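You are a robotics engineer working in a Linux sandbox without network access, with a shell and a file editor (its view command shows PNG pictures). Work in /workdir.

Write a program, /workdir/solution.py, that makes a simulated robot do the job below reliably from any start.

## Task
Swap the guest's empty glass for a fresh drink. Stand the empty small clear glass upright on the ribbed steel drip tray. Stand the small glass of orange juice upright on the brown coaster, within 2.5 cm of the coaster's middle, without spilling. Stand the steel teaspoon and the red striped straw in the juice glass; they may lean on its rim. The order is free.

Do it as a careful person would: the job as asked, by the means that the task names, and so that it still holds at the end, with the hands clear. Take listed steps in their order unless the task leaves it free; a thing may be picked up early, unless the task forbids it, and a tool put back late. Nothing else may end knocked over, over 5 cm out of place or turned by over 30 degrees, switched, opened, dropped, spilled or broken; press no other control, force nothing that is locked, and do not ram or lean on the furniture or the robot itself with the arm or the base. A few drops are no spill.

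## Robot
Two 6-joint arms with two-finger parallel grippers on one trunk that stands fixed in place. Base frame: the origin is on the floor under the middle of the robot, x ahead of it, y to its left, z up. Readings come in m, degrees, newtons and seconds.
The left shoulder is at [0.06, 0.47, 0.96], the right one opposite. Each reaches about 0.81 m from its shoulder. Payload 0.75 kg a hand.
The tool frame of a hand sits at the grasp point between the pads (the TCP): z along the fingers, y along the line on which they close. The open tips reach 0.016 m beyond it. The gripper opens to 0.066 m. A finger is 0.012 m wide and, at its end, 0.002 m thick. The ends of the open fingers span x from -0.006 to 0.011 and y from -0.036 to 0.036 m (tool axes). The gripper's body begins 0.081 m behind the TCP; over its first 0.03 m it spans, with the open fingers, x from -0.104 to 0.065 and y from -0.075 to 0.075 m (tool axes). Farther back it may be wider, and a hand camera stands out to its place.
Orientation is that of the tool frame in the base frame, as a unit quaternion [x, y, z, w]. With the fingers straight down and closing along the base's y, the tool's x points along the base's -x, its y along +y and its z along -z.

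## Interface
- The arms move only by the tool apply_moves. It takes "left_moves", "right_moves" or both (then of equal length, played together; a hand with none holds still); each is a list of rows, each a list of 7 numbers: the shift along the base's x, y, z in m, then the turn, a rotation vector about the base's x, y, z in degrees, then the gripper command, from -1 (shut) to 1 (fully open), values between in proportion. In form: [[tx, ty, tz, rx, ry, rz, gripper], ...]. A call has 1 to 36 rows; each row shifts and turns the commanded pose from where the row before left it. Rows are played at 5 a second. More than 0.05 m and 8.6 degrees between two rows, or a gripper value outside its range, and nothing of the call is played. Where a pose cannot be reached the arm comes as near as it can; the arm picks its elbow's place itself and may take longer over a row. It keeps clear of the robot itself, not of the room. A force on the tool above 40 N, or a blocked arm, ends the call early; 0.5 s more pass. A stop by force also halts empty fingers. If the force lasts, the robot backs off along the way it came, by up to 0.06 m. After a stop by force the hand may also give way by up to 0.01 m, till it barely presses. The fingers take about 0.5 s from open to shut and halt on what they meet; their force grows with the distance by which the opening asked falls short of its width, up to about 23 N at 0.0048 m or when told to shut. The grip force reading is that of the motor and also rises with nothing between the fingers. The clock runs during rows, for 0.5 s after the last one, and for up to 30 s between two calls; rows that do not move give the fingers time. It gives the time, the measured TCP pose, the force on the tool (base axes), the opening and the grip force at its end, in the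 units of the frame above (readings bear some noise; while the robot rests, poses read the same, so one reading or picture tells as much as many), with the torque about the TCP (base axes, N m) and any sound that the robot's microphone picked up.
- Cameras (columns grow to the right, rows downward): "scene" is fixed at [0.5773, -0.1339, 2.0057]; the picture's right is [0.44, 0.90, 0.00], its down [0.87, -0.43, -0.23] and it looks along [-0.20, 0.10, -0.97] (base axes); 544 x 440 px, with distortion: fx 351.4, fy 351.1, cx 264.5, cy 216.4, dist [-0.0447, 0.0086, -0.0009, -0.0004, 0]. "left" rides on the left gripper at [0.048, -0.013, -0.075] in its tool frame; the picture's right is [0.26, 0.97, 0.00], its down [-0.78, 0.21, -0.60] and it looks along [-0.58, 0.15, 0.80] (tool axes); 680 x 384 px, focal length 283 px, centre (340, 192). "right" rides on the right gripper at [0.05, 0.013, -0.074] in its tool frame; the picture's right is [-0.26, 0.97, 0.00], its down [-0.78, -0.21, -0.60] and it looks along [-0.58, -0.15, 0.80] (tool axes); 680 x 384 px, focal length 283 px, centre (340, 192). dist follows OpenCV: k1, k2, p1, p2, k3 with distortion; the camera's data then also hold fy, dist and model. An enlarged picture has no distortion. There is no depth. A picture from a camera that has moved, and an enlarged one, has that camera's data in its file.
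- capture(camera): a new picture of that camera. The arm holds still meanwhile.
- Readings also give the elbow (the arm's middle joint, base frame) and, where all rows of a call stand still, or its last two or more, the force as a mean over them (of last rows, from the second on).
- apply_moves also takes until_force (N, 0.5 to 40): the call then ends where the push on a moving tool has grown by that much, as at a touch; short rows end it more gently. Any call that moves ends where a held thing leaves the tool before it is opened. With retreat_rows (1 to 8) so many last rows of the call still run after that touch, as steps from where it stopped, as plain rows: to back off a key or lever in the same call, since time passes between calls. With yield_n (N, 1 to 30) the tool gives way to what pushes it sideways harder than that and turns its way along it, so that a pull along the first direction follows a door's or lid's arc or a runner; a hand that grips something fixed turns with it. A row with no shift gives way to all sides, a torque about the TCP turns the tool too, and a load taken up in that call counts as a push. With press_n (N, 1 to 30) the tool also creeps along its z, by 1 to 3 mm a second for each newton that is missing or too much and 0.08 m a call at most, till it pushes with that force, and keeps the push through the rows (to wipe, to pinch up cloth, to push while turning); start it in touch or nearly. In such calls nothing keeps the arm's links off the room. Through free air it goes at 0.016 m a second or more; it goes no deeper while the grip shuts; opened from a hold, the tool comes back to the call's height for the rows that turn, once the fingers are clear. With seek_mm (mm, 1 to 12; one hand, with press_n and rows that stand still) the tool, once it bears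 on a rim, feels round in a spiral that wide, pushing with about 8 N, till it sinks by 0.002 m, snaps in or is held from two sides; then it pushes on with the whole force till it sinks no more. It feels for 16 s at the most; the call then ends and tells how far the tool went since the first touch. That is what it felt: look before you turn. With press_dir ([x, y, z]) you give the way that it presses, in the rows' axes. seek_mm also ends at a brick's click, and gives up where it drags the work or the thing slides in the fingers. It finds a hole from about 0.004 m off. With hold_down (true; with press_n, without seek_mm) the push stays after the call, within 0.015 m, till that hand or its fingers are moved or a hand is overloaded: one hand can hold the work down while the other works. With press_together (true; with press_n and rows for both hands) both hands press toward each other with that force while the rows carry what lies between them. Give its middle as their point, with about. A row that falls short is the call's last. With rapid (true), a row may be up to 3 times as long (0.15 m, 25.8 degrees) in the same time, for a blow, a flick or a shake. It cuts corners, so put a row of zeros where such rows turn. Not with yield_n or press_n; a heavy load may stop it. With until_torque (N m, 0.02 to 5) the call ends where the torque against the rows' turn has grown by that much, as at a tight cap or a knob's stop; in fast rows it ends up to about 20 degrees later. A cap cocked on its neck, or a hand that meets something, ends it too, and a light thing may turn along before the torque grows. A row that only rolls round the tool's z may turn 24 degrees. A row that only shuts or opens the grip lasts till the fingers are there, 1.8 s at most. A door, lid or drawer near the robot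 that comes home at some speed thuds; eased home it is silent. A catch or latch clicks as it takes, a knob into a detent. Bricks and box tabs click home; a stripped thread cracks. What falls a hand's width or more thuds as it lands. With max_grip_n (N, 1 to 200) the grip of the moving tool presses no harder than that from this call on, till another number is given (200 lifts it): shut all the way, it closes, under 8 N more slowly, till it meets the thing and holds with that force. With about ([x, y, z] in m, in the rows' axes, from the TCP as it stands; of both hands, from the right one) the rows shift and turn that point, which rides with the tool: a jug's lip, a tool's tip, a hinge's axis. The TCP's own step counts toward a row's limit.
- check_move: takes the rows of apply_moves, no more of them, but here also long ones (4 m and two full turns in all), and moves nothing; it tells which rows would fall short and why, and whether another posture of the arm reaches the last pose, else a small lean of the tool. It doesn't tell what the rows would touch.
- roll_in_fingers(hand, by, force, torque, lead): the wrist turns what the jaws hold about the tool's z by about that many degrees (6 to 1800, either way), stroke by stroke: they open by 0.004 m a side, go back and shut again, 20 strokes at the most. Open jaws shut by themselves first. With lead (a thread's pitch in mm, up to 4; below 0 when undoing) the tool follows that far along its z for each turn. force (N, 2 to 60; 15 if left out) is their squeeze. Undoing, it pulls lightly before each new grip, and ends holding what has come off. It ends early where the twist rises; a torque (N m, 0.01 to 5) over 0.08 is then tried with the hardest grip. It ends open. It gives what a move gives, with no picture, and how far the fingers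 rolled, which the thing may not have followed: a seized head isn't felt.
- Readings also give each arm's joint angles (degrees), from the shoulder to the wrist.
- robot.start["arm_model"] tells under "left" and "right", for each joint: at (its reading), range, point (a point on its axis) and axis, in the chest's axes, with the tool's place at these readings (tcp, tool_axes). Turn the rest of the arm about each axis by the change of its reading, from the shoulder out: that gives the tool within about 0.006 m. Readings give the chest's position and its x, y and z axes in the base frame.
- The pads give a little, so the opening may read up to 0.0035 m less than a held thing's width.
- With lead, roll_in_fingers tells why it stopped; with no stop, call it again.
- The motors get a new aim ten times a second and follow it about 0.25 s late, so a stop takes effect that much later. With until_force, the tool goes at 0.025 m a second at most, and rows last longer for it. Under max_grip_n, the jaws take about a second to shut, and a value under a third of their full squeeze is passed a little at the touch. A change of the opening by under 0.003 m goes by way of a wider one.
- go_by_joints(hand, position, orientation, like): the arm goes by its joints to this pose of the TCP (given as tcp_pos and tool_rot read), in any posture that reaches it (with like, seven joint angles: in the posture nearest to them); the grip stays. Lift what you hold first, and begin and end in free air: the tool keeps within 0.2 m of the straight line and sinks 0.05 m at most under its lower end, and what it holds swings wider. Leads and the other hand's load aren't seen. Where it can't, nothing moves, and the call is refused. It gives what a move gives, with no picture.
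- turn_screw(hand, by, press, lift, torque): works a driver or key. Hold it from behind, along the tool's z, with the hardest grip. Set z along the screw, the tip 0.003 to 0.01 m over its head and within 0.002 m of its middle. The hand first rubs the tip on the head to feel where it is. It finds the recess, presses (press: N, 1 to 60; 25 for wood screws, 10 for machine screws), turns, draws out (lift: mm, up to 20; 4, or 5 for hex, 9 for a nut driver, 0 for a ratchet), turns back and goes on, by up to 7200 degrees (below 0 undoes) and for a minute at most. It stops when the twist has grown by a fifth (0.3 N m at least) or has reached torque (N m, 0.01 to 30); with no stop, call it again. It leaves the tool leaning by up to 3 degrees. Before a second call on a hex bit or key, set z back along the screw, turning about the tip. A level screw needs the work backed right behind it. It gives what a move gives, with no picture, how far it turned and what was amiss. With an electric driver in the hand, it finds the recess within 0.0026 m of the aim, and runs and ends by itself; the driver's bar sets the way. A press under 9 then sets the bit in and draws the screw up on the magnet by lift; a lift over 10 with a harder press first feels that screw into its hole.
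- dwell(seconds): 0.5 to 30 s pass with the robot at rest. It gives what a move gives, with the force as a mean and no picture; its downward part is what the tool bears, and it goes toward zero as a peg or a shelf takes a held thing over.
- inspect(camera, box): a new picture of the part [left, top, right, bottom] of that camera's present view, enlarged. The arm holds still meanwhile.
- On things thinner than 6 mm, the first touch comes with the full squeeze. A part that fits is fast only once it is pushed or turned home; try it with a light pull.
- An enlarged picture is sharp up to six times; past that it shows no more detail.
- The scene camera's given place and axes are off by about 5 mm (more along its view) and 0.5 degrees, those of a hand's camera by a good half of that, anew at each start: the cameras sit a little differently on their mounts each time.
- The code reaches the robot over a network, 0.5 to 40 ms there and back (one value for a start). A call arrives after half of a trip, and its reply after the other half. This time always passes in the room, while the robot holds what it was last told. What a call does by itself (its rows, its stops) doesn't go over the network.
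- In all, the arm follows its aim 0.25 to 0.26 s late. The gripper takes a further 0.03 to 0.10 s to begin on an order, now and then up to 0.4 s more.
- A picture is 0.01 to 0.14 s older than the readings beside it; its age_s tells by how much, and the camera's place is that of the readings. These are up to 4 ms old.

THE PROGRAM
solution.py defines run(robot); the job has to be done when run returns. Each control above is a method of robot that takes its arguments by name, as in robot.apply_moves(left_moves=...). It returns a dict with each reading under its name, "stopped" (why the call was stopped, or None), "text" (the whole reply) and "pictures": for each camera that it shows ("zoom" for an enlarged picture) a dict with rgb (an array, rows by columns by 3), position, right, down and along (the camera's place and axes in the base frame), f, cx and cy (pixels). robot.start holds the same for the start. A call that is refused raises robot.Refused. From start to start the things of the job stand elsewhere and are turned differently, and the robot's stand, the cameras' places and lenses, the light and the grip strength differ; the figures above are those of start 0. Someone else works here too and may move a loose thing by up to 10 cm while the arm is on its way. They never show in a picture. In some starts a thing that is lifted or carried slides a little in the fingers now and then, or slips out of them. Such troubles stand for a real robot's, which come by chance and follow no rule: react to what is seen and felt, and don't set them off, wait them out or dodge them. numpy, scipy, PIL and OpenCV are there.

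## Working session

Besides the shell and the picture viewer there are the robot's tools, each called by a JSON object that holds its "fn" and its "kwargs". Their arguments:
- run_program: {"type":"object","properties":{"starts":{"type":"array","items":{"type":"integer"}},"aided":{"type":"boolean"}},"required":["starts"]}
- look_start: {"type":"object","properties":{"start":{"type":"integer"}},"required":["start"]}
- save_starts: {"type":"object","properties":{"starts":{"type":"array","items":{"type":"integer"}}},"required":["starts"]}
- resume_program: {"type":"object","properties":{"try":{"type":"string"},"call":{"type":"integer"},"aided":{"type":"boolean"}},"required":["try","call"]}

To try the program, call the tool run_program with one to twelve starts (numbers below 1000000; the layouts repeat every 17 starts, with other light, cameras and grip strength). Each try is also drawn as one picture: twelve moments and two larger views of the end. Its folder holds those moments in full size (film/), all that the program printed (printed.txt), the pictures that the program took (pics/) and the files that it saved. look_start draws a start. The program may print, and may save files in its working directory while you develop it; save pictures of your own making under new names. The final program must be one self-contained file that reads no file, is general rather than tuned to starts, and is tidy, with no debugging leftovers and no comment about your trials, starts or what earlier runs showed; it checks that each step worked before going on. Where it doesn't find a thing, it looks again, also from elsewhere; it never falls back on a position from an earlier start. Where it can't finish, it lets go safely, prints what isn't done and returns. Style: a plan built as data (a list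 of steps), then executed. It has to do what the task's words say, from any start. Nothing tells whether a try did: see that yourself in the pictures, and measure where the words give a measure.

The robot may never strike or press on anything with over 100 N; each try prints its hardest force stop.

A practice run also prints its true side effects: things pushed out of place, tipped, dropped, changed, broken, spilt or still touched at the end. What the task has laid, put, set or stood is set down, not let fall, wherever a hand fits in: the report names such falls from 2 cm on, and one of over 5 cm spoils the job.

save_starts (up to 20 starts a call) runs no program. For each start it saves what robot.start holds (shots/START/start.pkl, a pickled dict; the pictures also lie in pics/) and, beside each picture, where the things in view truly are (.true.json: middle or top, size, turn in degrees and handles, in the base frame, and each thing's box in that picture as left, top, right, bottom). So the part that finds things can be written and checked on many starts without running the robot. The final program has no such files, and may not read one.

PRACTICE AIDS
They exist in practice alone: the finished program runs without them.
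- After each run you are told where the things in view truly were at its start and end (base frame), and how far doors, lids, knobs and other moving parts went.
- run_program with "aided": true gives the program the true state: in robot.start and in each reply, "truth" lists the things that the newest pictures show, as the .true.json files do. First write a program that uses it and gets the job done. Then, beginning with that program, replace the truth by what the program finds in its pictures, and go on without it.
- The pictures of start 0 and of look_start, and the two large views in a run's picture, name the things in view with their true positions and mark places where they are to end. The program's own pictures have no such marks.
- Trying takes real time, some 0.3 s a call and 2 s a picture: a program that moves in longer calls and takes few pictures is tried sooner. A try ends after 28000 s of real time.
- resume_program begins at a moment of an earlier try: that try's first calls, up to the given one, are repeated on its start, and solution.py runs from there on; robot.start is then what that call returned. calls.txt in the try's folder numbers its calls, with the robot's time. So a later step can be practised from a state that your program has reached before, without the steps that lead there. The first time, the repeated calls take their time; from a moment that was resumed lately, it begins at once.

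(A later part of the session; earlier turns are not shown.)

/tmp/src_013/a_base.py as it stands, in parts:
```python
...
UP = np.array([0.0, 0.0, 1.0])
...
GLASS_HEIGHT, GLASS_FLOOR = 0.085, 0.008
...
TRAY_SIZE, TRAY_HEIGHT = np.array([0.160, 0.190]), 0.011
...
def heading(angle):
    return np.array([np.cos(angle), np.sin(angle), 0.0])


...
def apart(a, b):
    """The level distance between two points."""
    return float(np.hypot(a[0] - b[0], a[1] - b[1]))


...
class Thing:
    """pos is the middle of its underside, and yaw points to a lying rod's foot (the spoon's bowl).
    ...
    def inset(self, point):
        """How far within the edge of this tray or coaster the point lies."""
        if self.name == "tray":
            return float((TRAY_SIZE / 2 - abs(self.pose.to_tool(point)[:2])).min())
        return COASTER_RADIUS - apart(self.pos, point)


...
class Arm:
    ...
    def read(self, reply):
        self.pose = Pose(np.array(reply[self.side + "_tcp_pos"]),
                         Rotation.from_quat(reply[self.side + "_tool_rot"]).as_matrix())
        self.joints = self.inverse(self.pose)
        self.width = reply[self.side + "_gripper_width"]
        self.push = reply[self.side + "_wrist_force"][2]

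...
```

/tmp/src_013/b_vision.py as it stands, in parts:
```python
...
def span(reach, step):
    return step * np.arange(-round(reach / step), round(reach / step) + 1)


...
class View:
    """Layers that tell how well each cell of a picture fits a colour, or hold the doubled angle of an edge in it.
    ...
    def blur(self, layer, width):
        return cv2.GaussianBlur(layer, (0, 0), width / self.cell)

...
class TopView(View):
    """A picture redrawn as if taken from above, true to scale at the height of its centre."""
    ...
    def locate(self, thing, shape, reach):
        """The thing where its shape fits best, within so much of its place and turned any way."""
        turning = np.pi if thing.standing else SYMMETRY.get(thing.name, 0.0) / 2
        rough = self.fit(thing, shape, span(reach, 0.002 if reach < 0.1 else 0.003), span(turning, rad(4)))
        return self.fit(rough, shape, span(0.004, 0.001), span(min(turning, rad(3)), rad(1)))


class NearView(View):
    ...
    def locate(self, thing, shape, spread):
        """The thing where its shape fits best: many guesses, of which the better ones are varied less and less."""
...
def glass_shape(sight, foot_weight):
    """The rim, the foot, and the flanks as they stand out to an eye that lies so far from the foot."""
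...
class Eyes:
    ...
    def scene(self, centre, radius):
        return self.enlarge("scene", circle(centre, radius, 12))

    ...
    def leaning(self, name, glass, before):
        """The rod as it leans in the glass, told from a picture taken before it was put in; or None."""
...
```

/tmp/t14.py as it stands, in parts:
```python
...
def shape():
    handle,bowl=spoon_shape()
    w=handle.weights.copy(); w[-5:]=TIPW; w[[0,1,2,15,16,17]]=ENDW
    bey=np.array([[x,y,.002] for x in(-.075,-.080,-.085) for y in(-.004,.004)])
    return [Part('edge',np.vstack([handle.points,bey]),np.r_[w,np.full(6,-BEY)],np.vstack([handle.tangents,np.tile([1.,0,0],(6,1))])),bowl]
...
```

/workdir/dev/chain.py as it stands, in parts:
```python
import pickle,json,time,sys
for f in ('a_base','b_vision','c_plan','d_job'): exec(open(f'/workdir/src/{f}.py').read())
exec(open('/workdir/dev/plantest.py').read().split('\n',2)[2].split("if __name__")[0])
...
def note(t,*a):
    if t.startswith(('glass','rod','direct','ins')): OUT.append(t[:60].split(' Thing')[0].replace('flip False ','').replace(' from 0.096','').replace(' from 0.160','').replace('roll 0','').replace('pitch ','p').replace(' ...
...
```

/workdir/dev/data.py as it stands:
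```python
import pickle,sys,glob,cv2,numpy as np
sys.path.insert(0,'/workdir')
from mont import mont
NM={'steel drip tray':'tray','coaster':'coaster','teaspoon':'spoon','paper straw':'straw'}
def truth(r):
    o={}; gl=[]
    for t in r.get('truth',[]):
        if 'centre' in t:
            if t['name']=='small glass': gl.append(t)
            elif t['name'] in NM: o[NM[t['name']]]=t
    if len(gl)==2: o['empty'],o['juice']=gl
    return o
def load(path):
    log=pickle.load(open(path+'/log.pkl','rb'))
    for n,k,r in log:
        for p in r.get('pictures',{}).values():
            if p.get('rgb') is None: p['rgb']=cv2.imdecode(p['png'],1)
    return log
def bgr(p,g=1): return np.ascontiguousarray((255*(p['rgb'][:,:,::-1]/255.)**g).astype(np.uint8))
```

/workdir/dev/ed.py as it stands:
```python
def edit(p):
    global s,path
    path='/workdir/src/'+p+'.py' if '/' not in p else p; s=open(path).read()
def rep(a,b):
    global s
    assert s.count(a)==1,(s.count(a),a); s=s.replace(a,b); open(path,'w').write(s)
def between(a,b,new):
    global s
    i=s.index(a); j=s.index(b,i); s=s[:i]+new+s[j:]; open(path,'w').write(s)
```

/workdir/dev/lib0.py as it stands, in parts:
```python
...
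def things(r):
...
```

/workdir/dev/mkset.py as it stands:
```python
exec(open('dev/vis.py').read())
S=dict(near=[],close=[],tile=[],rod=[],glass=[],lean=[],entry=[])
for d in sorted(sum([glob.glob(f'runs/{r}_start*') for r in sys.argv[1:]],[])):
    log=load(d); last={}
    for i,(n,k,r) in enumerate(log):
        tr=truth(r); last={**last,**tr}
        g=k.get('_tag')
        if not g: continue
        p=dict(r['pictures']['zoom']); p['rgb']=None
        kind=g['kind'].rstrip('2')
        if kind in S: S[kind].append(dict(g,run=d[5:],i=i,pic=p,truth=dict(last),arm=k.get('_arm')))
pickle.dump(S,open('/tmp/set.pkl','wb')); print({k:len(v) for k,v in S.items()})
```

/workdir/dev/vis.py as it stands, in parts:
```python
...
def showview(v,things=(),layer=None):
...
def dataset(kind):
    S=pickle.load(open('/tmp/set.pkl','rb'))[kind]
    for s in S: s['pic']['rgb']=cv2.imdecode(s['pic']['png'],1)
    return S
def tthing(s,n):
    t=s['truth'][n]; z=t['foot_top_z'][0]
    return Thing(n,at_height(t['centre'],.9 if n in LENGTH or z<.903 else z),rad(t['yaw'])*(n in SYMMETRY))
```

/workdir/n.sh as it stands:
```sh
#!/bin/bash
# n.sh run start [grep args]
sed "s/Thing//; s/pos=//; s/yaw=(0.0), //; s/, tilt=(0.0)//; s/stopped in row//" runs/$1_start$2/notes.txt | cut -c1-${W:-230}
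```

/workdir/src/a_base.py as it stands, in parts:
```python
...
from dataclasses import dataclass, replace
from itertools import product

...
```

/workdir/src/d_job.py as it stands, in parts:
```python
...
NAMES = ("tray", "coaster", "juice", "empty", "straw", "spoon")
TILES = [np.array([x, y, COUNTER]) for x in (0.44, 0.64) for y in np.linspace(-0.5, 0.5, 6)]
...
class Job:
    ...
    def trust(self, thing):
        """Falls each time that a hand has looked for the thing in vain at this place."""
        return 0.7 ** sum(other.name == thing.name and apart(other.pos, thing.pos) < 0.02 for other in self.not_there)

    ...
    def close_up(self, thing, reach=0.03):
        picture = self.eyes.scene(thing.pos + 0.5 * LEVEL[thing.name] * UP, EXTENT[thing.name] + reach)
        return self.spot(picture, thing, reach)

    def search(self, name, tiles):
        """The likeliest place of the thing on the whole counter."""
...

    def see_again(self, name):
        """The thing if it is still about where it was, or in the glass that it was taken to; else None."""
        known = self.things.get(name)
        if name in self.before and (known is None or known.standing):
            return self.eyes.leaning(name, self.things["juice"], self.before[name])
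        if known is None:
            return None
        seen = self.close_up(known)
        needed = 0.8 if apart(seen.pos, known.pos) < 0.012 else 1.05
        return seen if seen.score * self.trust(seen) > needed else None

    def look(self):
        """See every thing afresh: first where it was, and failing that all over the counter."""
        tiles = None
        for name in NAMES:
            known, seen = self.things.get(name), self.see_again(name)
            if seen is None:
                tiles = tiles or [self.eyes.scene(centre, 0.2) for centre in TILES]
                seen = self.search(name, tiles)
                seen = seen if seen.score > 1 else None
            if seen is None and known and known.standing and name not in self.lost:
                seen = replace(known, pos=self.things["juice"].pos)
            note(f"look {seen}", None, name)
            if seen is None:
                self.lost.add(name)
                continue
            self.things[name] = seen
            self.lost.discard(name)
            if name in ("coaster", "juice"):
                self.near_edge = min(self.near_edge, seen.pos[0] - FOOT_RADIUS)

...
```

```bash
cd /workdir; python3 dev/mkset.py 011 012 013 014; cat > dev/ev_tray.py <<'EOF'
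exec(open('/workdir/dev/vis.py').read())
S=[s for s in dataset('close') if s['thing']['name']=='empty']
seen=set(); ims=[]
for s in S:
    if 'empty' not in s['truth'] or 'tray' not in s['truth']: continue
    e=tthing(s,'empty'); tr=tthing(s,'tray')
    on=tr.inset(e.pos)>0
    mine=s['things'].get('tray')
    if mine is None: continue
    off=mine['pos']-tr.pos
    err=apart(s['found']['pos'],e.pos+off); near=apart(s['thing']['pos'],e.pos+off)
    key=(s['run'],on,near<.035)
    if key in seen or not on: continue
    seen.add(key)
    print(s['run'],s['i'],'on tray' if on else '', f"asked {near*1e3:.0f} off, err {err*1e3:.0f} score {s['found']['score']:.2f}")
EOF
python3 dev/ev_tray.py; cat /tmp/chain_a.txt | grep -c . ; grep "FAIL\|HOVER" /tmp/chain_a.txt
```

```text
{'near': 145, 'close': 1844, 'tile': 0, 'rod': 234, 'glass': 335, 'lean': 0, 'entry': 0}
011_start33 47 on tray asked 13 off, err 11 score 2.01
011_start50 47 on tray asked 15 off, err 10 score 2.36
011_start51 49 on tray asked 15 off, err 10 score 1.95
011_start54 47 on tray asked 12 off, err 11 score 3.07
011_start56 50 on tray asked 22 off, err 11 score 2.59
011_start61 47 on tray asked 11 off, err 12 score 2.21
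011_start61 94 on tray asked 36 off, err 11 score 2.24
012_start62 48 on tray asked 8 off, err 9 score 1.97
012_start63 47 on tray asked 8 off, err 11 score 2.84
012_start64 47 on tray asked 9 off, err 9 score 1.78
012_start65 50 on tray asked 16 off, err 11 score 2.65
012_start66 43 on tray asked 25 off, err 10 score 2.12
012_start67 48 on tray asked 24 off, err 10 score 2.73
012_start68 45 on tray asked 9 off, err 13 score 1.57
012_start69 49 on tray asked 9 off, err 10 score 1.50
012_start70 45 on tray asked 13 off, err 9 score 2.06
012_start71 48 on tray asked 18 off, err 11 score 1.75
012_start72 45 on tray asked 17 off, err 11 score 2.66
012_start78 51 on tray asked 32 off, err 12 score 1.97
013_start73 47 on tray asked 21 off, err 11 score 2.35
013_start74 47 on tray asked 17 off, err 23 score 2.69
013_start75 47 on tray asked 16 off, err 12 score 2.10
013_start76 47 on tray asked 24 off, err 12 score 2.01
013_start77 49 on tray asked 14 off, err 9 score 2.04
013_start78 58 on tray asked 8 off, err 11 score 1.82
013_start79 44 on tray asked 15 off, err 13 score 1.82
013_start80 47 on tray asked 15 off, err 12 score 2.35
013_start81 46 on tray asked 16 off, err 9 score 1.70
013_start82 51 on tray asked 20 off, err 11 score 1.94
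013_start83 50 on tray asked 11 off, err 9 score 1.97
013_start95 49 on tray asked 20 off, err 11 score 1.67
014_start100 55 on tray asked 25 off, err 22 score 1.56
014_start101 54 on tray asked 5 off, err 9 score 2.18
014_start102 49 on tray asked 14 off, err 12 score 1.82
014_start103 50 on tray asked 13 off, err 12 score 1.29
014_start104 52 on tray asked 4 off, err 11 score 2.29
014_start105 50 on tray asked 19 off, err 8 score 1.76
014_start106 52 on tray asked 13 off, err 11 score 2.58
014_start112 53 on tray asked 21 off, err 10 score 1.69
014_start96 50 on tray asked 12 off, err 11 score 1.59
014_start97 50 on tray asked 12 off, err 9 score 2.33
014_start98 50 on tray asked 11 off, err 11 score 0.72
014_start98 63 on tray asked 116 off, err 144 score 0.75
014_start99 52 on tray asked 18 off, err 13 score 1.99
102
10 10 moved spoon [ 0.69 -0.1 ] -149 | empty left side 1 tilt 28 cost 0.9 | juice left side -1 tilt 44 cost 2.7 | direct inf relayed inf None | FAIL no arm can take the spoon to the juice | direct inf relayed 2.0 | straw r p-25  from 0.134 | laid [ 0.44 -0.07] -90 | straw l p30  | ins 0.2 12s
13 10 moved empty [ 0.56 -0.03] -116 | FAIL no arm can take the empty to the tray | FAIL the coaster is not free | spoon r p20  | ins 0.2 | straw r p20  | ins 0.2 3s
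10 15 moved spoon [ 0.71 -0.12] -144 | empty left side -1 tilt 36 cost 1.3 | juice right side 1 tilt 36 cost 3.8 | juice left side -1 tilt 36 cost 1.4 | direct inf relayed inf None | FAIL no arm can take the spoon to the juice | direct inf relayed 2.3 | straw r flip True p-15  from 0.108 | laid [ 0.44 -0.07] -90 | straw l p30  | ins 0.1 13s
11 15 moved juice [0.66 0.09] 22 | empty left side 1 tilt 20 cost 0.4 | FAIL no arm can take the juice to the coaster | direct inf relayed 4.9 | spoon r flip True p-35  from 0.077 | laid [0.48 0.  ] -90 | spoon l p30  | ins 0.6 | direct inf relayed 2.6 | straw r p-25  from 0.108 | laid [ 0.44 -0.07] 90 | straw l p30  | ins 0.7 14s
```

```bash
cd /workdir; cat > dev/show_tray.py <<'EOF'
exec(open('/workdir/dev/vis.py').read())
S=[s for s in dataset('close') if s['thing']['name']=='empty']
ims=[]
for run,i in (('014_start98',50),('014_start103',50),('012_start69',49),('012_start63',47)):
    s=[s for s in S if s['run']==run and s['i']==i][0]
    t=Thing(**s['thing']); f=Thing(**s['found']); ribs=s['things']['tray']['yaw']+np.pi/2
    v=TopView(s['pic'],t.pos+GLASS_HEIGHT*UP,.1,.0007,(),ribs)
    a=showview(v); b=showview(v,[(f,glass_shape(v.eye-t.pos,2),(0,255,0))],'edge')
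    ims.append(np.vstack([a,b]))
cv2.imwrite('/tmp/tray.png',cv2.resize(np.hstack(ims),None,fx=1.4,fy=1.4))
EOF
python3 dev/show_tray.py
```

```text
(no output)
```

View /tmp/tray.png

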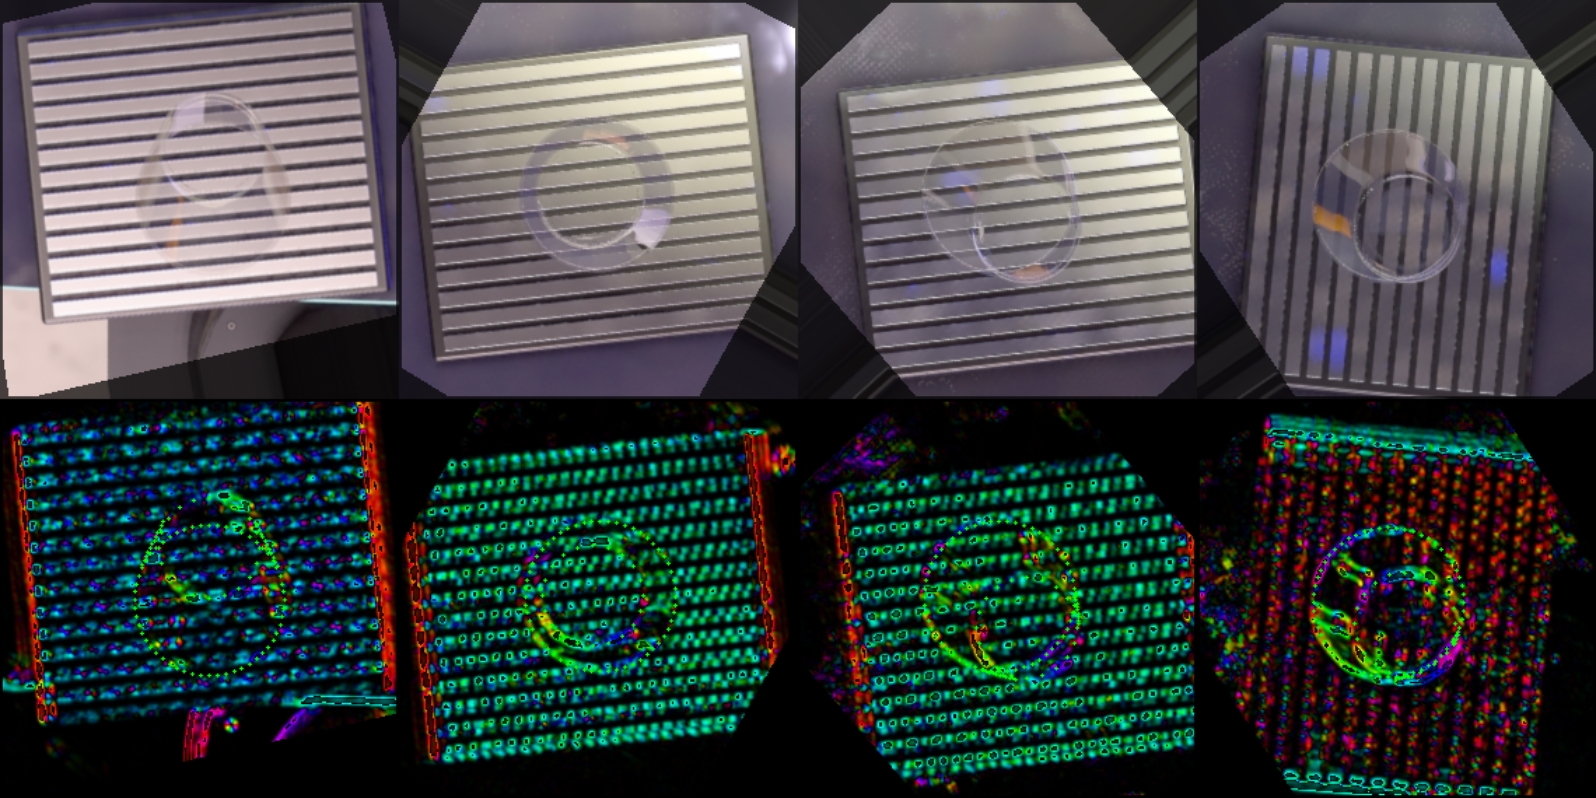

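```bash
cd /workdir; cat > dev/ev_tray2.py <<'EOF'
exec(open('/workdir/dev/vis.py').read())
S=[s for s in dataset('close') if s['thing']['name']=='tray' and s['found']['score']>1]
done=set(); R={}
def variants(pic,t,ribs):
    out=[]
    for w in (2,):
        v=TopView(pic,t.pos+GLASS_HEIGHT*UP,.1,.0007,(),ribs)
        out.append(v.locate(t,glass_shape(v.eye-t.pos,w),.03).score/.21)
    return out
for s in S:
    if 'empty' not in s['truth'] or 'tray' not in s['truth']: continue
    on=tthing(s,'tray').inset(tthing(s,'empty').pos)>0
    if (s['run'],on) in done: continue
    done.add((s['run'],on))
    t=Thing('empty',s['found']['pos']+TRAY_HEIGHT*UP)
    R.setdefault(s['run'],{})[on]=variants(s['pic'],t,s['found']['yaw']+np.pi/2)
for k,v in R.items(): print(k,np.round(v.get(False,[]),2),np.round(v.get(True,[]),2))
EOF
python3 dev/ev_tray2.py
```

```text
011_start33 [0.88] [1.85]
011_start50 [0.78] [2.21]
011_start51 [0.35] [1.74]
011_start54 [0.51] [2.88]
011_start56 [0.4] [2.56]
011_start61 [0.75] [2.19]
012_start62 [0.38] [1.79]
012_start63 [0.43] [2.91]
012_start64 [0.43] [1.82]
012_start65 [0.6] [2.09]
012_start66 [0.69] [1.99]
012_start67 [0.66] [2.56]
012_start68 [0.24] [1.73]
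012_start69 [0.37] [1.72]
012_start70 [0.38] [1.8]
012_start71 [0.43] [1.52]
012_start72 [0.48] [2.62]
012_start78 [0.6] [1.89]
013_start73 [0.24] [2.19]
013_start74 [0.34] [2.73]
013_start75 [0.39] [1.72]
013_start76 [0.41] [1.83]
013_start77 [0.51] [1.7]
013_start78 [0.62] [1.89]
013_start79 [0.5] [1.65]
013_start80 [0.4] [2.27]
013_start81 [0.47] [1.84]
013_start82 [0.38] [1.47]
013_start83 [0.57] [2.2]
013_start95 [0.32] [1.47]
014_start100 [0.22] [1.35]
014_start101 [0.85] [2.14]
014_start102 [0.4] [1.9]
014_start103 [0.38] [1.27]
014_start104 [0.55] [2.21]
014_start105 [0.39] [1.78]
014_start106 [0.41] [2.5]
014_start112 [0.29] [1.71]
014_start96 [0.12] [1.23]
014_start97 [0.43] [2.21]
014_start98 [0.23] [0.81]
014_start99 [0.46] [1.79]
```

```bash
cd /workdir; cat > dev/ev_tray3.py <<'EOF'
exec(open('/workdir/dev/vis.py').read())
import os
if not os.path.exists('/tmp/trays.pkl'):
    S=[s for s in dataset('close') if s['thing']['name']=='tray' and s['found']['score']>1]
    R={}
    for s in S:
        if 'empty' not in s['truth'] or 'tray' not in s['truth']: continue
        on=tthing(s,'tray').inset(tthing(s,'empty').pos)>0
        R.setdefault(s['run'],{}).setdefault(on,s)
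    pickle.dump(R,open('/tmp/trays.pkl','wb'))
R=pickle.load(open('/tmp/trays.pkl','rb'))
P=dict(c=None,eps=.001,nz=1.5)
def edges(self, ribs):
        bright = np.log(self.rgb + 15)
        grad=lambda a:[cv2.Scharr(a, -1, *order, scale=0.001 / 32 / self.cell) for order in ((0, 1), (1, 0))]
        shifts = np.outer(span(0.009, 0.003), heading(ribs)) / self.cell
        med = np.median([cv2.warpAffine(bright, np.array([[1, 0, y], [0, 1, x]]), bright.shape[:2],
                                                borderMode=cv2.BORDER_REPLICATE) for x, y, _ in shifts], axis=0)
        dx,dy=grad(bright-med)
        if P['c']:
            w=1/(1+self.blur((np.array(grad(med))**2).sum(0),P.get('b',.0005))/P['c']**2)**P.get('p',.5)
            dx,dy=dx*w,dy*w
        along, across, power = (self.blur(part.sum(axis=2), 0.0008)
                                for part in (dx * dx - dy * dy, 2 * dx * dy, dx * dx + dy * dy))
        noise = P['nz'] * np.median(power[self.seen > 0]) if self.seen.any() else 0.0
        around = 0.5 * (power + self.blur(power, 0.003)) + noise
        return {"edge": (along + 1j * across) / (around + P['eps'])}
View.edges=edges
def sc(s):
    t=Thing('empty',s['found']['pos']+TRAY_HEIGHT*UP)
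    v=TopView(s['pic'],t.pos+GLASS_HEIGHT*UP,.1,.0007,(),s['found']['yaw']+np.pi/2)
    return v.locate(t,glass_shape(v.eye-t.pos,2),.03).score/.21
for p in [dict(c=None),dict(c=.1),dict(c=.05),dict(c=.05,eps=.0003),dict(c=.05,eps=.0001),dict(c=.025,eps=.0001),dict(c=.05,eps=.0001,p=1),dict(c=.1,eps=.0003,p=1),dict(c=None,eps=.0001),dict(c=.05,eps=.0001,nz=.7)]:
    P=dict(dict(eps=.001,nz=1.5),**p)
    A=np.array([[sc(r[False]),sc(r[True])] for r in R.values() if len(r)==2])
    print(p,'bare',np.sort(A[:,0])[-4:].round(2),'with',np.sort(A[:,1])[:4].round(2),'med',np.median(A,0).round(2),flush=True)
EOF
python3 dev/ev_tray3.py
```

```text
{'c': None} bare [0.75 0.78 0.85 0.88] with [0.81 1.23 1.27 1.35] med [0.42 1.84]
{'c': 0.1} bare [0.59 0.68 0.68 0.85] with [1.22 1.58 1.62 1.66] med [0.35 2.11]
{'c': 0.05} bare [0.52 0.57 0.61 0.73] with [1.19 1.44 1.48 1.61] med [0.34 1.95]
{'c': 0.05, 'eps': 0.0003} bare [0.62 0.67 0.69 0.82] with [1.41 1.64 1.64 1.74] med [0.39 2.15]
{'c': 0.05, 'eps': 0.0001} bare [0.68 0.71 0.73 0.85] with [1.5  1.7  1.72 1.78] med [0.42 2.22]
{'c': 0.025, 'eps': 0.0001} bare [0.64 0.65 0.67 0.74] with [1.5  1.52 1.59 1.67] med [0.41 2.07]
{'c': 0.05, 'eps': 0.0001, 'p': 1} bare [0.63 0.63 0.65 0.67] with [1.38 1.46 1.54 1.56] med [0.42 1.94]
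{'c': 0.1, 'eps': 0.0003, 'p': 1} bare [0.64 0.69 0.7  0.78] with [1.47 1.66 1.68 1.77] med [0.4  2.21]
{'c': None, 'eps': 0.0001} bare [0.77 0.8  0.87 0.89] with [0.83 1.26 1.29 1.37] med [0.44 1.87]
{'c': 0.05, 'eps': 0.0001, 'nz': 0.7} bare [0.75 0.81 0.81 0.96] with [1.66 1.8  1.89 1.89] med [0.47 2.33]
```

```bash
cd /workdir; python3 - <<'EOF'
exec(open('/workdir/dev/ed.py').read())
edit('b_vision')
between("    def edges(self, ribs):","        along, across, power",'''    def slopes(self, layer):
        return np.array([cv2.Scharr(layer, -1, *order, scale=0.001 / 32 / self.cell) for order in ((0, 1), (1, 0))])

    def slopes_on_ribs(self, layer, ribs):
        """The slopes that the ribs do not explain, taken from the ribs' flat tops rather than their jagged edges."""
        plain = np.median([cv2.warpAffine(layer, np.array([[1, 0, y], [0, 1, x]]), layer.shape[:2],
                                          borderMode=cv2.BORDER_REPLICATE)
                           for x, y, _ in np.outer(span(0.009, 0.003), heading(ribs)) / self.cell], axis=0)
        return self.slopes(layer - plain) / (0.55 + 55 * self.blur((self.slopes(plain) ** 2).sum(axis=0), 0.0005))

    def edges(self, ribs):
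        bright = np.log(self.rgb + 15)
        dx, dy = self.slopes(bright) if ribs is None else self.slopes_on_ribs(bright, ribs)
''')
edit('a_base')
rep("from itertools import product","from functools import cache\nfrom itertools import product")
edit('d_job')
between("    def see_again(self, name):","            note(f\"look {seen}\"",'''    def find(self, name, tiles):
        """The thing where it was, or else elsewhere. A faint sign where it was counts if it shows nowhere else."""
        known, faint = self.things.get(name), None
        if name in self.before and (known is None or known.standing):
            seen = self.eyes.leaning(name, self.things["juice"], self.before[name])
            if seen:
                return seen
            if name not in self.lost:
                faint = replace(known, pos=self.things["juice"].pos)
        elif known:
            seen = self.close_up(known)
            if seen.score * self.trust(seen) > (0.8 if apart(seen.pos, known.pos) < 0.012 else 1.05):
                return seen
            if seen.score * self.trust(seen) > 0.6:
                faint = seen
        seen = self.search(name, tiles())
        return seen if seen.score > 1 else faint

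    def look(self):
        """See every thing afresh."""
        tiles = cache(lambda: [self.eyes.scene(centre, 0.2) for centre in TILES])
        for name in NAMES:
            seen = self.find(name, tiles)
''')
EOF
python3 dev/ev_tray2.py | awk '{print $2,$3}' | tr '\n' ' '; python3 -V; W=230 ./n.sh 014 96 | grep -v "look ('\(tray\|straw\|empty\|coaster\)\|under way\|before shut" | sed -n '10,100p'
```

```text
[0.78] [1.77] [0.69] [2.39] [0.3] [2.05] [0.48] [2.79] [0.37] [2.74] [0.7] [2.38] [0.45] [1.95] [0.4] [3.19] [0.3] [2.26] [0.42] [2.31] [0.55] [2.04] [0.53] [2.72] [0.24] [1.91] [0.24] [2.3] [0.35] [2.14] [0.38] [2.17] [0.41] [2.85] [0.55] [2.11] [0.3] [2.44] [0.33] [3.1] [0.41] [1.78] [0.41] [1.88] [0.5] [1.89] [0.54] [1.84] [0.41] [2.08] [0.37] [2.46] [0.19] [2.24] [0.49] [1.84] [0.49] [2.37] [0.5] [1.99] [0.29] [1.79] [0.63] [2.25] [0.25] [2.33] [0.28] [1.68] [0.49] [2.9] [0.39] [2.25] [0.39] [2.93] [0.24] [2.06] [0.22] [1.66] [0.35] [2.6] [0.2] [1.47] [0.45] [1.85] Python 3.13.15
[49 81s c45] look ('juice', ([0.593, 0.08 , 0.9  ]), score=1.929, tilt=(0.0, 0.0, 0.0)) | true [0.588, 0.089, 0.943] yaw -5.0 tilt 0 z [0.9, 0.985]
[52 81s c45] look ('spoon', ([ 0.543, -0.085,  0.9  ]), yaw=(-1.797), score=1.723, tilt=(0.0, 0.0, 0.0)) | true [0.539, -0.075, 0.907] yaw -105.0 tilt 0 z [0.9, 0.914]
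[52 81s c46] glass juice left side 1 tilt 44 cost 2.4
[54 88s c48] hand ('juice', ([0.589, 0.088, 0.901]), yaw=(0.000), score=0.697, tilt=((0.072), (0.024), 0.0)) tcp [0.526, 0.132, 1.02] miss [-2, 1, -10] w 66.1 | true [0.588, 0.089, 0.943] yaw -5.0 tilt 0 z [0.9, 0.985]
[58 97s c48] shut tcp [0.606, 0.121, 0.979] miss [0, 0, -1] w 5.1 | true [0.597, 0.089, 0.946] yaw 6.0 tilt 9 z [0.897, 0.996]
[59 99s c48] lifted tcp [0.604, 0.125, 1.001] miss [2, -1, -14] w 4.5 | true [0.595, 0.093, 0.965] yaw 6.0 tilt 6 z [0.918, 1.012]
[64 105s c48] carried tcp [0.491, 0.269, 1.016] miss [-1, 1, 1] w 4.4 | true [0.469, 0.244, 0.986] yaw -24.0 tilt 8 z [0.937, 1.035]
[74 113s c48] open tcp [0.494, 0.268, 0.983] miss [1, 0, 1] w 40.4 | true [0.473, 0.238, 0.949] yaw -17.0 tilt 0 z [0.906, 0.991]
[79 118s c48] look ('juice', ([0.478, 0.231, 0.906]), score=2.230, tilt=(0.0, 0.0, 0.0)) | true [0.473, 0.238, 0.949] yaw -17.0 tilt 0 z [0.906, 0.991]
[82 118s c49] look ('spoon', ([ 0.544, -0.085,  0.9  ]), yaw=(-1.815), score=1.722, tilt=(0.0, 0.0, 0.0)) | true [0.539, -0.075, 0.907] yaw -105.0 tilt 0 z [0.9, 0.914]
[82 118s c55] direct inf relayed 3.6 ('spoon', ([4.800e-01, 3.330e-16, 9.000e-01]), yaw=(-1.570), score=0.0, tilt=(0.0, 0.0, 0.0))
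[82 118s c55] rod spoon right flip True pitch -35 roll 0 from 0.077
[84 131s c58] hand ('spoon', ([ 0.585, -0.051,  0.906]), yaw=(-1.848), score=0.391, tilt=((0.038), (-0.025), 0.0)) tcp [0.524, -0.158, 0.945] miss [-1, -1, -8] w 65.9 | true [0.582, -0.032, 0.907] yaw -101.0 tilt 13 z [0.897, 0.91
[84 131s c58] TROUBLE the spoon is not under the hand | true [0.582, -0.032, 0.907] yaw -101.0 tilt 13 z [0.897, 0.918]
[88 139s c58] look ('juice', ([0.478, 0.231, 0.906]), score=2.262, tilt=(0.0, 0.0, 0.0)) | true [0.473, 0.238, 0.949] yaw -17.0 tilt 0 z [0.906, 0.991]
[104 139s c73] look ('spoon', ([ 0.59 , -0.039,  0.9  ]), yaw=(-1.727), score=1.693, tilt=(0.0, 0.0, 0.0)) | true [0.585, -0.029, 0.907] yaw -101.0 tilt 13 z [0.897, 0.918]
[104 139s c74] glass juice left side 1 tilt 10 cost 0.1
[106 159s c76] hand ('juice', ([0.474 , 0.240 , 0.906]), yaw=(0.000), score=0.847, tilt=((0.073), (0.001), 0.0)) tcp [0.469, 0.242, 1.033] miss [0, 0, -5] w 65.9 | true [0.473, 0.238, 0.949] yaw -17.0 tilt 0 z [0.906, 0.991]
[109 166s c76] shut tcp [0.493, 0.271, 0.983] miss [-1, 1, 0] w 4.0 | true [0.474, 0.238, 0.949] yaw -17.0 tilt 2 z [0.905, 0.994]
[110 167s c76] lifted tcp [0.49, 0.272, 1.005] miss [1, -2, -6] w 4.0 | true [0.47, 0.239, 0.972] yaw -18.0 tilt 3 z [0.927, 1.017]
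[111 168s c76] carried tcp [0.479, 0.282, 1.009] miss [0, 1, -2] w 4.0 | true [0.46, 0.248, 0.976] yaw -17.0 tilt 2 z [0.931, 1.021]
[118 174s c76] open tcp [0.478, 0.281, 0.983] miss [0, 0, 0] w 40.0 | true [0.458, 0.246, 0.949] yaw -17.0 tilt 0 z [0.906, 0.991]
[123 179s c77] look ('juice', ([0.463, 0.238, 0.906]), score=2.285, tilt=(0.0, 0.0, 0.0)) | true [0.458, 0.246, 0.949] yaw -17.0 tilt 0 z [0.906, 0.991]
[126 179s c77] look ('spoon', ([ 0.59 , -0.039,  0.9  ]), yaw=(-1.727), score=1.690, tilt=(0.0, 0.0, 0.0)) | true [0.585, -0.029, 0.907] yaw -101.0 tilt 13 z [0.897, 0.918]
[126 179s c82] direct inf relayed 9.4 ('spoon', ([ 0.48 , -0.035,  0.9  ]), yaw=(-1.178), score=0.0, tilt=(0.0, 0.0, 0.0))
[126 179s c82] rod spoon right flip True pitch -45 roll 7 from 0.077
[128 191s c85] hand ('spoon', ([ 0.591, -0.036,  0.904]), yaw=(-1.800), score=0.516, tilt=((0.014), (-0.004), 0.0)) tcp [0.577, -0.116, 0.937] miss [-3, 1, -11] w 65.9 | true [0.585, -0.029, 0.907] yaw -101.0 tilt 13 z [0.897, 0.9
[136 202s c85] touched nominal z 0.915 tcp [0.592, -0.039, 0.93] miss [0, 0, 1] w 30.5 | true [0.582, -0.028, 0.907] yaw -101.0 tilt 18 z [0.896, 0.919]
[137 202s c88] near ('spoon', ([ 0.589, -0.031 ,  0.911]), yaw=(-1.855), score=0.515, tilt=((-0.031), (-0.084), 0.0)) off [-0.004   0.005 -0.002] tcp [0.592, -0.039, 0.93] miss [0, 0, 1] w 30.5 | true [0.582, -0.028, 0.907] yaw -1
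[138 206s c88] TROUBLE the right arm stopped:  1 (right hand): the force on the tool passed its limit at 40 N (the readings are from after the stop); the commanded pose is now the measured one | true [0.585, -0.028, 0.907] yaw -10
[143 212s c88] look ('juice', ([0.463, 0.239, 0.906]), score=2.250, tilt=(0.0, 0.0, 0.0)) | true [0.458, 0.246, 0.949] yaw -17.0 tilt 0 z [0.906, 0.991]
[146 212s c89] look ('spoon', ([ 0.59 , -0.037,  0.9  ]), yaw=(-1.762), score=1.766, tilt=(0.0, 0.0, 0.0)) | true [0.585, -0.028, 0.907] yaw -102.0 tilt 5 z [0.899, 0.915]
[146 212s c95] direct inf relayed 9.6 ('spoon', ([ 0.48 , -0.035,  0.9  ]), yaw=(-1.178), score=0.0, tilt=(0.0, 0.0, 0.0))
[146 212s c95] rod spoon right flip True pitch -35 roll 14 from 0.077
[148 226s c98] hand ('spoon', ([ 0.595, -0.033,  0.912]), yaw=(-1.871), score=0.637, tilt=((-0.002), (0.024), 0.0)) tcp [0.573, -0.106, 0.944] miss [-4, 1, -8] w 66.0 | true [0.585, -0.028, 0.907] yaw -102.0 tilt 5 z [0.899, 0.915
[153 234s c98] touched nominal z 0.917 tcp [0.594, -0.034, 0.928] miss [0, 0, 3] w 30.0 | true [0.585, -0.028, 0.907] yaw -102.0 tilt 5 z [0.899, 0.915]
[154 234s c101] near ('spoon', ([ 0.590, -0.028,  0.907 ]), yaw=(-1.824), score=0.548, tilt=((0.058), (-0.026), 0.0)) off [-0.005  0.005 -0.003] tcp [0.594, -0.034, 0.928] miss [0, 0, 3] w 30.0 | true [0.585, -0.028, 0.907] yaw -1
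[155 238s c101] shut tcp [0.594, -0.033, 0.924] miss [0, 0, -1] w 1.9 | true [0.59, -0.028, 0.91] yaw -115.0 tilt 68 z [0.89, 0.93]
[156 239s c101] lifted tcp [0.594, -0.033, 0.946] miss [1, 1, -1] w 1.8 | true [0.591, -0.028, 0.932] yaw -115.0 tilt 68 z [0.91, 0.953] | mine [0.597, -0.029, 0.937] yaw -106 el 3 footz 0.933
[165 249s c101] laid tcp [0.487, -0.033, 0.932] miss [3, -1, 4] w 28.8 | true [0.477, -0.032, 0.907] yaw -83.0 tilt 13 z [0.897, 0.918]
[170 256s c101] look ('juice', ([0.463, 0.239, 0.906]), score=2.291, tilt=(0.0, 0.0, 0.0)) | true [0.458, 0.246, 0.949] yaw -17.0 tilt 0 z [0.906, 0.991]
[173 256s c102] look ('spoon', ([ 0.481, -0.042,  0.9  ]), yaw=(-1.422), score=1.735, tilt=(0.0, 0.0, 0.0)) | true [0.477, -0.032, 0.907] yaw -83.0 tilt 13 z [0.897, 0.918]
[176 262s c104] hand ('juice', ([0.456, 0.245 , 0.904]), yaw=(0.000), score=0.891, tilt=((0.062), (-0.029), 0.0)) tcp [0.474, 0.227, 1.11] miss [3, 1, -4] w 66.0 | true [0.458, 0.246, 0.949] yaw -17.0 tilt 0 z [0.906, 0.991]
[176 262s c104] rod spoon left flip False pitch 30 roll 7 from 0.096
[179 273s c108] hand ('spoon', ([ 0.477, -0.031,  0.896]), yaw=(-1.487), score=0.550, tilt=((0.009), (0.115), 0.0)) tcp [0.458, 0.036, 0.948] miss [-2, 2, -7] w 66.0 | true [0.477, -0.032, 0.907] yaw -83.0 tilt 13 z [0.897, 0.918]
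[187 282s c108] touched nominal z 0.917 tcp [0.472, 0.001, 0.915] miss [0, 0, 1] w 30.1 | true [0.477, -0.032, 0.907] yaw -83.0 tilt 13 z [0.897, 0.918]
[188 282s c110] near ('spoon', ([ 0.472, -0.032,  0.895]), yaw=(-1.478), score=0.548, tilt=((0.017), (0.133), 0.0)) off [-0.003 -0.001 -0.002 ] tcp [0.472, 0.001, 0.915] miss [0, 0, 1] w 30.1 | true [0.477, -0.032, 0.907] yaw -83.
[189 286s c110] shut tcp [0.47, 0.001, 0.914] miss [-2, 0, 0] w 6.4 | true [0.478, -0.032, 0.907] yaw -86.0 tilt 10 z [0.897, 0.917]
[190 287s c110] lifted tcp [0.472, 0.0, 0.94] miss [0, -1, -8] w 6.4 | true [0.479, -0.032, 0.932] yaw -86.0 tilt 10 z [0.921, 0.943] | mine [0.477, -0.032, 0.926] yaw -85 el 3 footz 0.923
[193 298s c110] entry tcp [0.469, 0.233, 1.116] miss [1, -1, 1] w 1.3 | true [0.475, 0.23, 1.081] yaw 98.0 tilt 97 z [1.01, 1.152] | mine [0.471, 0.232, 1.08] yaw 118 el 73 footz 1.013
[194 298s c110] still ('juice', ([0.477, 0.232, 0.906]), score=0.828, tilt=(0.0, 0.0, 0.0)) | true [0.458, 0.246, 0.949] yaw -17.0 tilt 0 z [0.906, 0.991]
[194 298s c110] TROUBLE the juice has moved | true [0.475, 0.23, 1.081] yaw 98.0 tilt 97 z [1.01, 1.152]
[202 312s c110] laid tcp [0.47, -0.002, 0.922] miss [0, -1, 0] w 30.4 | true [0.464, -0.034, 0.907] yaw -92.0 tilt 18 z [0.896, 0.919]
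[207 319s c111] look ('juice', ([0.463, 0.239, 0.906]), score=2.290, tilt=(0.0, 0.0, 0.0)) | true [0.458, 0.246, 0.949] yaw -17.0 tilt 0 z [0.906, 0.991]
[210 319s c112] look ('spoon', ([ 0.468, -0.044,  0.9  ]), yaw=(-1.631), score=1.742, tilt=(0.0, 0.0, 0.0)) | true [0.464, -0.034, 0.907] yaw -92.0 tilt 18 z [0.896, 0.919]
[213 325s c114] hand ('juice', ([0.457, 0.244, 0.902]), yaw=(0.000), score=0.888, tilt=((0.067), (-0.026), 0.0)) tcp [0.473, 0.226, 1.108] miss [2, -2, -5] w 65.9 | true [0.458, 0.246, 0.949] yaw -17.0 tilt 0 z [0.906, 0.991]
[213 325s c114] rod spoon left flip False pitch 30 roll 7 from 0.096
[216 336s c117] hand ('spoon', ([ 0.457, -0.031,  0.895]), yaw=(-1.667), score=0.594, tilt=((0.012), (-0.048), 0.0)) tcp [0.46, 0.035, 0.953] miss [-3, 1, -2] w 65.9 | true [0.464, -0.034, 0.907] yaw -92.0 tilt 18 z [0.896, 0.919]
[218 340s c120] hand ('spoon', ([ 0.456, -0.029 ,  0.896]), yaw=(-1.673), score=0.571, tilt=((0.018), (-0.060), 0.0)) tcp [0.46, 0.041, 0.945] miss [0, 0, -6] w 65.9 | true [0.464, -0.034, 0.907] yaw -92.0 tilt 18 z [0.896, 0.919]
[226 349s c120] touched nominal z 0.917 tcp [0.458, 0.003, 0.914] miss [0, 0, 1] w 30.6 | true [0.464, -0.034, 0.907] yaw -92.0 tilt 18 z [0.896, 0.919]
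[227 349s c123] near ('spoon', ([ 0.458, -0.022,  0.895 ]), yaw=(-1.610), score=0.544, tilt=((0.005), (-0.057), 0.0)) off [ 0.000  0.006 -0.001] tcp [0.458, 0.003, 0.914] miss [0, 0, 1] w 30.6 | true [0.464, -0.034, 0.907] yaw -92
[228 353s c123] shut tcp [0.457, 0.003, 0.914] miss [-1, 0, 0] w 7.0 | true [0.46, -0.035, 0.907] yaw -92.0 tilt 8 z [0.898, 0.917]
[229 354s c123] lifted tcp [0.458, 0.002, 0.94] miss [0, -1, -7] w 7.0 | true [0.46, -0.035, 0.933] yaw -93.0 tilt 9 z [0.922, 0.944] | mine [0.457, -0.023, 0.927] yaw -96 el 2 footz 0.925
[232 366s c123] entry tcp [0.468, 0.234, 1.105] miss [0, 0, 1] w 6.9 | true [0.471, 0.231, 1.073] yaw 135.0 tilt 81 z [1.002, 1.143] | mine [0.47, 0.232, 1.078] yaw 120 el 72 footz 1.011
[233 366s c123] still ('juice', ([0.478, 0.233, 0.906]), score=0.756, tilt=(0.0, 0.0, 0.0)) | true [0.458, 0.246, 0.949] yaw -17.0 tilt 0 z [0.906, 0.991]
[233 366s c123] TROUBLE the juice has moved | true [0.471, 0.231, 1.073] yaw 135.0 tilt 81 z [1.002, 1.143]
[243 381s c124] laid tcp [0.458, 0.004, 0.915] miss [2, 1, 0] w 29.3 | true [0.461, -0.025, 0.907] yaw -91.0 tilt 0 z [0.9, 0.914]
[248 388s c124] look ('juice', ([0.463, 0.239, 0.906]), score=2.287, tilt=(0.0, 0.0, 0.0)) | true [0.458, 0.246, 0.949] yaw -17.0 tilt 0 z [0.906, 0.991]
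[251 388s c125] look ('spoon', ([ 0.466, -0.034,  0.9  ]), yaw=(-1.579), score=1.811, tilt=(0.0, 0.0, 0.0)) | true [0.461, -0.025, 0.907] yaw -91.0 tilt 0 z [0.9, 0.914]
[254 395s c128] hand ('juice', ([0.459, 0.246, 0.904]), yaw=(-0.000), score=0.935, tilt=((0.053), (-0.014), 0.0)) tcp [0.465, 0.231, 1.108] miss [2, 0, -5] w 65.8 | true [0.458, 0.246, 0.949] yaw -17.0 tilt 0 z [0.906, 0.991]
[256 398s c131] hand ('juice', ([0.457, 0.244, 0.902]), yaw=(-0.000), score=0.901, tilt=((0.065), (-0.022), 0.0)) tcp [0.473, 0.229, 1.11] miss [0, -1, -2] w 65.8 | true [0.458, 0.246, 0.949] yaw -17.0 tilt 0 z [0.906, 0.991]
[256 398s c131] rod spoon left flip False pitch 30 roll 0 from 0.096
[258 409s c133] hand ('spoon', ([ 0.454 , -0.018,  0.900]), yaw=(-1.613), score=0.597, tilt=((0.060), (-0.036), 0.0)) tcp [0.457, 0.047, 0.952] miss [-4, 4, -3] w 65.8 | true [0.461, -0.025, 0.907] yaw -91.0 tilt 0 z [0.9, 0.914]
[260 412s c136] hand ('spoon', ([ 0.454, -0.017,  0.899]), yaw=(-1.616), score=0.607, tilt=((0.057), (-0.031), 0.0)) tcp [0.456, 0.053, 0.948] miss [-2, -1, -8] w 65.8 | true [0.461, -0.025, 0.907] yaw -91.0 tilt 0 z [0.9, 0.914]
[268 421s c136] touched nominal z 0.916 tcp [0.456, 0.014, 0.913] miss [0, 0, 0] w 28.6 | true [0.461, -0.025, 0.907] yaw -91.0 tilt 0 z [0.9, 0.914]
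[269 421s c139] near ('spoon', ([ 0.455, -0.022 ,  0.895]), yaw=(-1.619), score=0.585, tilt=((0.037), (-0.006), 0.0)) off [ 0.001 -0.004 -0.000] tcp [0.456, 0.014, 0.913] miss [0, 0, 0] w 28.6 | true [0.461, -0.025, 0.907] yaw -91
[270 425s c139] shut tcp [0.456, 0.014, 0.913] miss [0, -1, 0] w 7.0 | true [0.459, -0.026, 0.907] yaw -89.0 tilt 0 z [0.9, 0.915]
[271 426s c139] lifted tcp [0.457, 0.013, 0.939] miss [1, -1, -8] w 7.0 | true [0.458, -0.026, 0.933] yaw -91.0 tilt 1 z [0.925, 0.942] | mine [0.455, -0.022, 0.926] yaw -93 el 3 footz 0.922
[274 437s c139] entry tcp [0.47, 0.232, 1.116] miss [1, -1, 0] w 7.1 | true [0.472, 0.23, 1.081] yaw 132.0 tilt 80 z [1.011, 1.151] | mine [0.471, 0.232, 1.078] yaw 119 el 72 footz 1.011
[275 437s c139] still ('juice', ([0.478, 0.233, 0.906]), score=0.734, tilt=(0.0, 0.0, 0.0)) | true [0.458, 0.246, 0.949] yaw -17.0 tilt 0 z [0.906, 0.991]
[275 437s c139] TROUBLE the juice has moved | true [0.472, 0.23, 1.081] yaw 132.0 tilt 80 z [1.011, 1.151]
[285 452s c139] laid tcp [0.453, 0.015, 0.913] miss [-1, 0, 0] w 29.4 | true [0.458, -0.019, 0.907] yaw -88.0 tilt 0 z [0.9, 0.914]
[290 459s c139] look ('juice', ([0.463, 0.239, 0.906]), score=2.291, tilt=(0.0, 0.0, 0.0)) | true [0.458, 0.246, 0.949] yaw -17.0 tilt 0 z [0.906, 0.991]
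[293 459s c140] look ('spoon', ([ 0.463, -0.029,  0.9  ]), yaw=(-1.527), score=1.763, tilt=(0.0, 0.0, 0.0)) | true [0.458, -0.019, 0.907] yaw -88.0 tilt 0 z [0.9, 0.914]
[296 466s c143] hand ('juice', ([0.459, 0.247, 0.905]), yaw=(0.000), score=0.924, tilt=((0.051), (-0.013), 0.0)) tcp [0.465, 0.233, 1.112] miss [2, 0, -2] w 65.9 | true [0.458, 0.246, 0.949] yaw -17.0 tilt 0 z [0.906, 0.991]
[298 469s c146] hand ('juice', ([0.457, 0.244, 0.903 ]), yaw=(0.000), score=0.888, tilt=((0.063), (-0.022), 0.0)) tcp [0.473, 0.229, 1.111] miss [0, -1, -2] w 65.9 | true [0.458, 0.246, 0.949] yaw -17.0 tilt 0 z [0.906, 0.991]
[298 469s c146] rod spoon left flip False pitch 30 roll 0 from 0.096
[300 479s c148] hand ('spoon', ([ 0.451, -0.013 ,  0.898]), yaw=(-1.571), score=0.618, tilt=((0.048), (-0.038), 0.0)) tcp [0.452, 0.051, 0.95] miss [-2, 3, -5] w 65.9 | true [0.458, -0.019, 0.907] yaw -88.0 tilt 0 z [0.9, 0.914]
[302 482s c152] hand ('spoon', ([ 0.451, -0.014,  0.897]), yaw=(-1.576), score=0.608, tilt=((0.049), (-0.025), 0.0)) tcp [0.452, 0.057, 0.947] miss [1, 0, -6] w 65.9 | true [0.458, -0.019, 0.907] yaw -88.0 tilt 0 z [0.9, 0.914]
[310 492s c152] touched nominal z 0.916 tcp [0.452, 0.018, 0.914] miss [0, 0, 0] w 29.1 | true [0.458, -0.019, 0.907] yaw -88.0 tilt 0 z [0.9, 0.914]
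[311 492s c155] near ('spoon', ([ 0.452, -0.016,  0.896 ]), yaw=(-1.572), score=0.590, tilt=((0.041), (-0.009), 0.0)) off [ 0.000 -0.001  0.000] tcp [0.452, 0.018, 0.914] miss [0, 0, 0] w 29.1 | true [0.458, -0.019, 0.907] yaw -88
```

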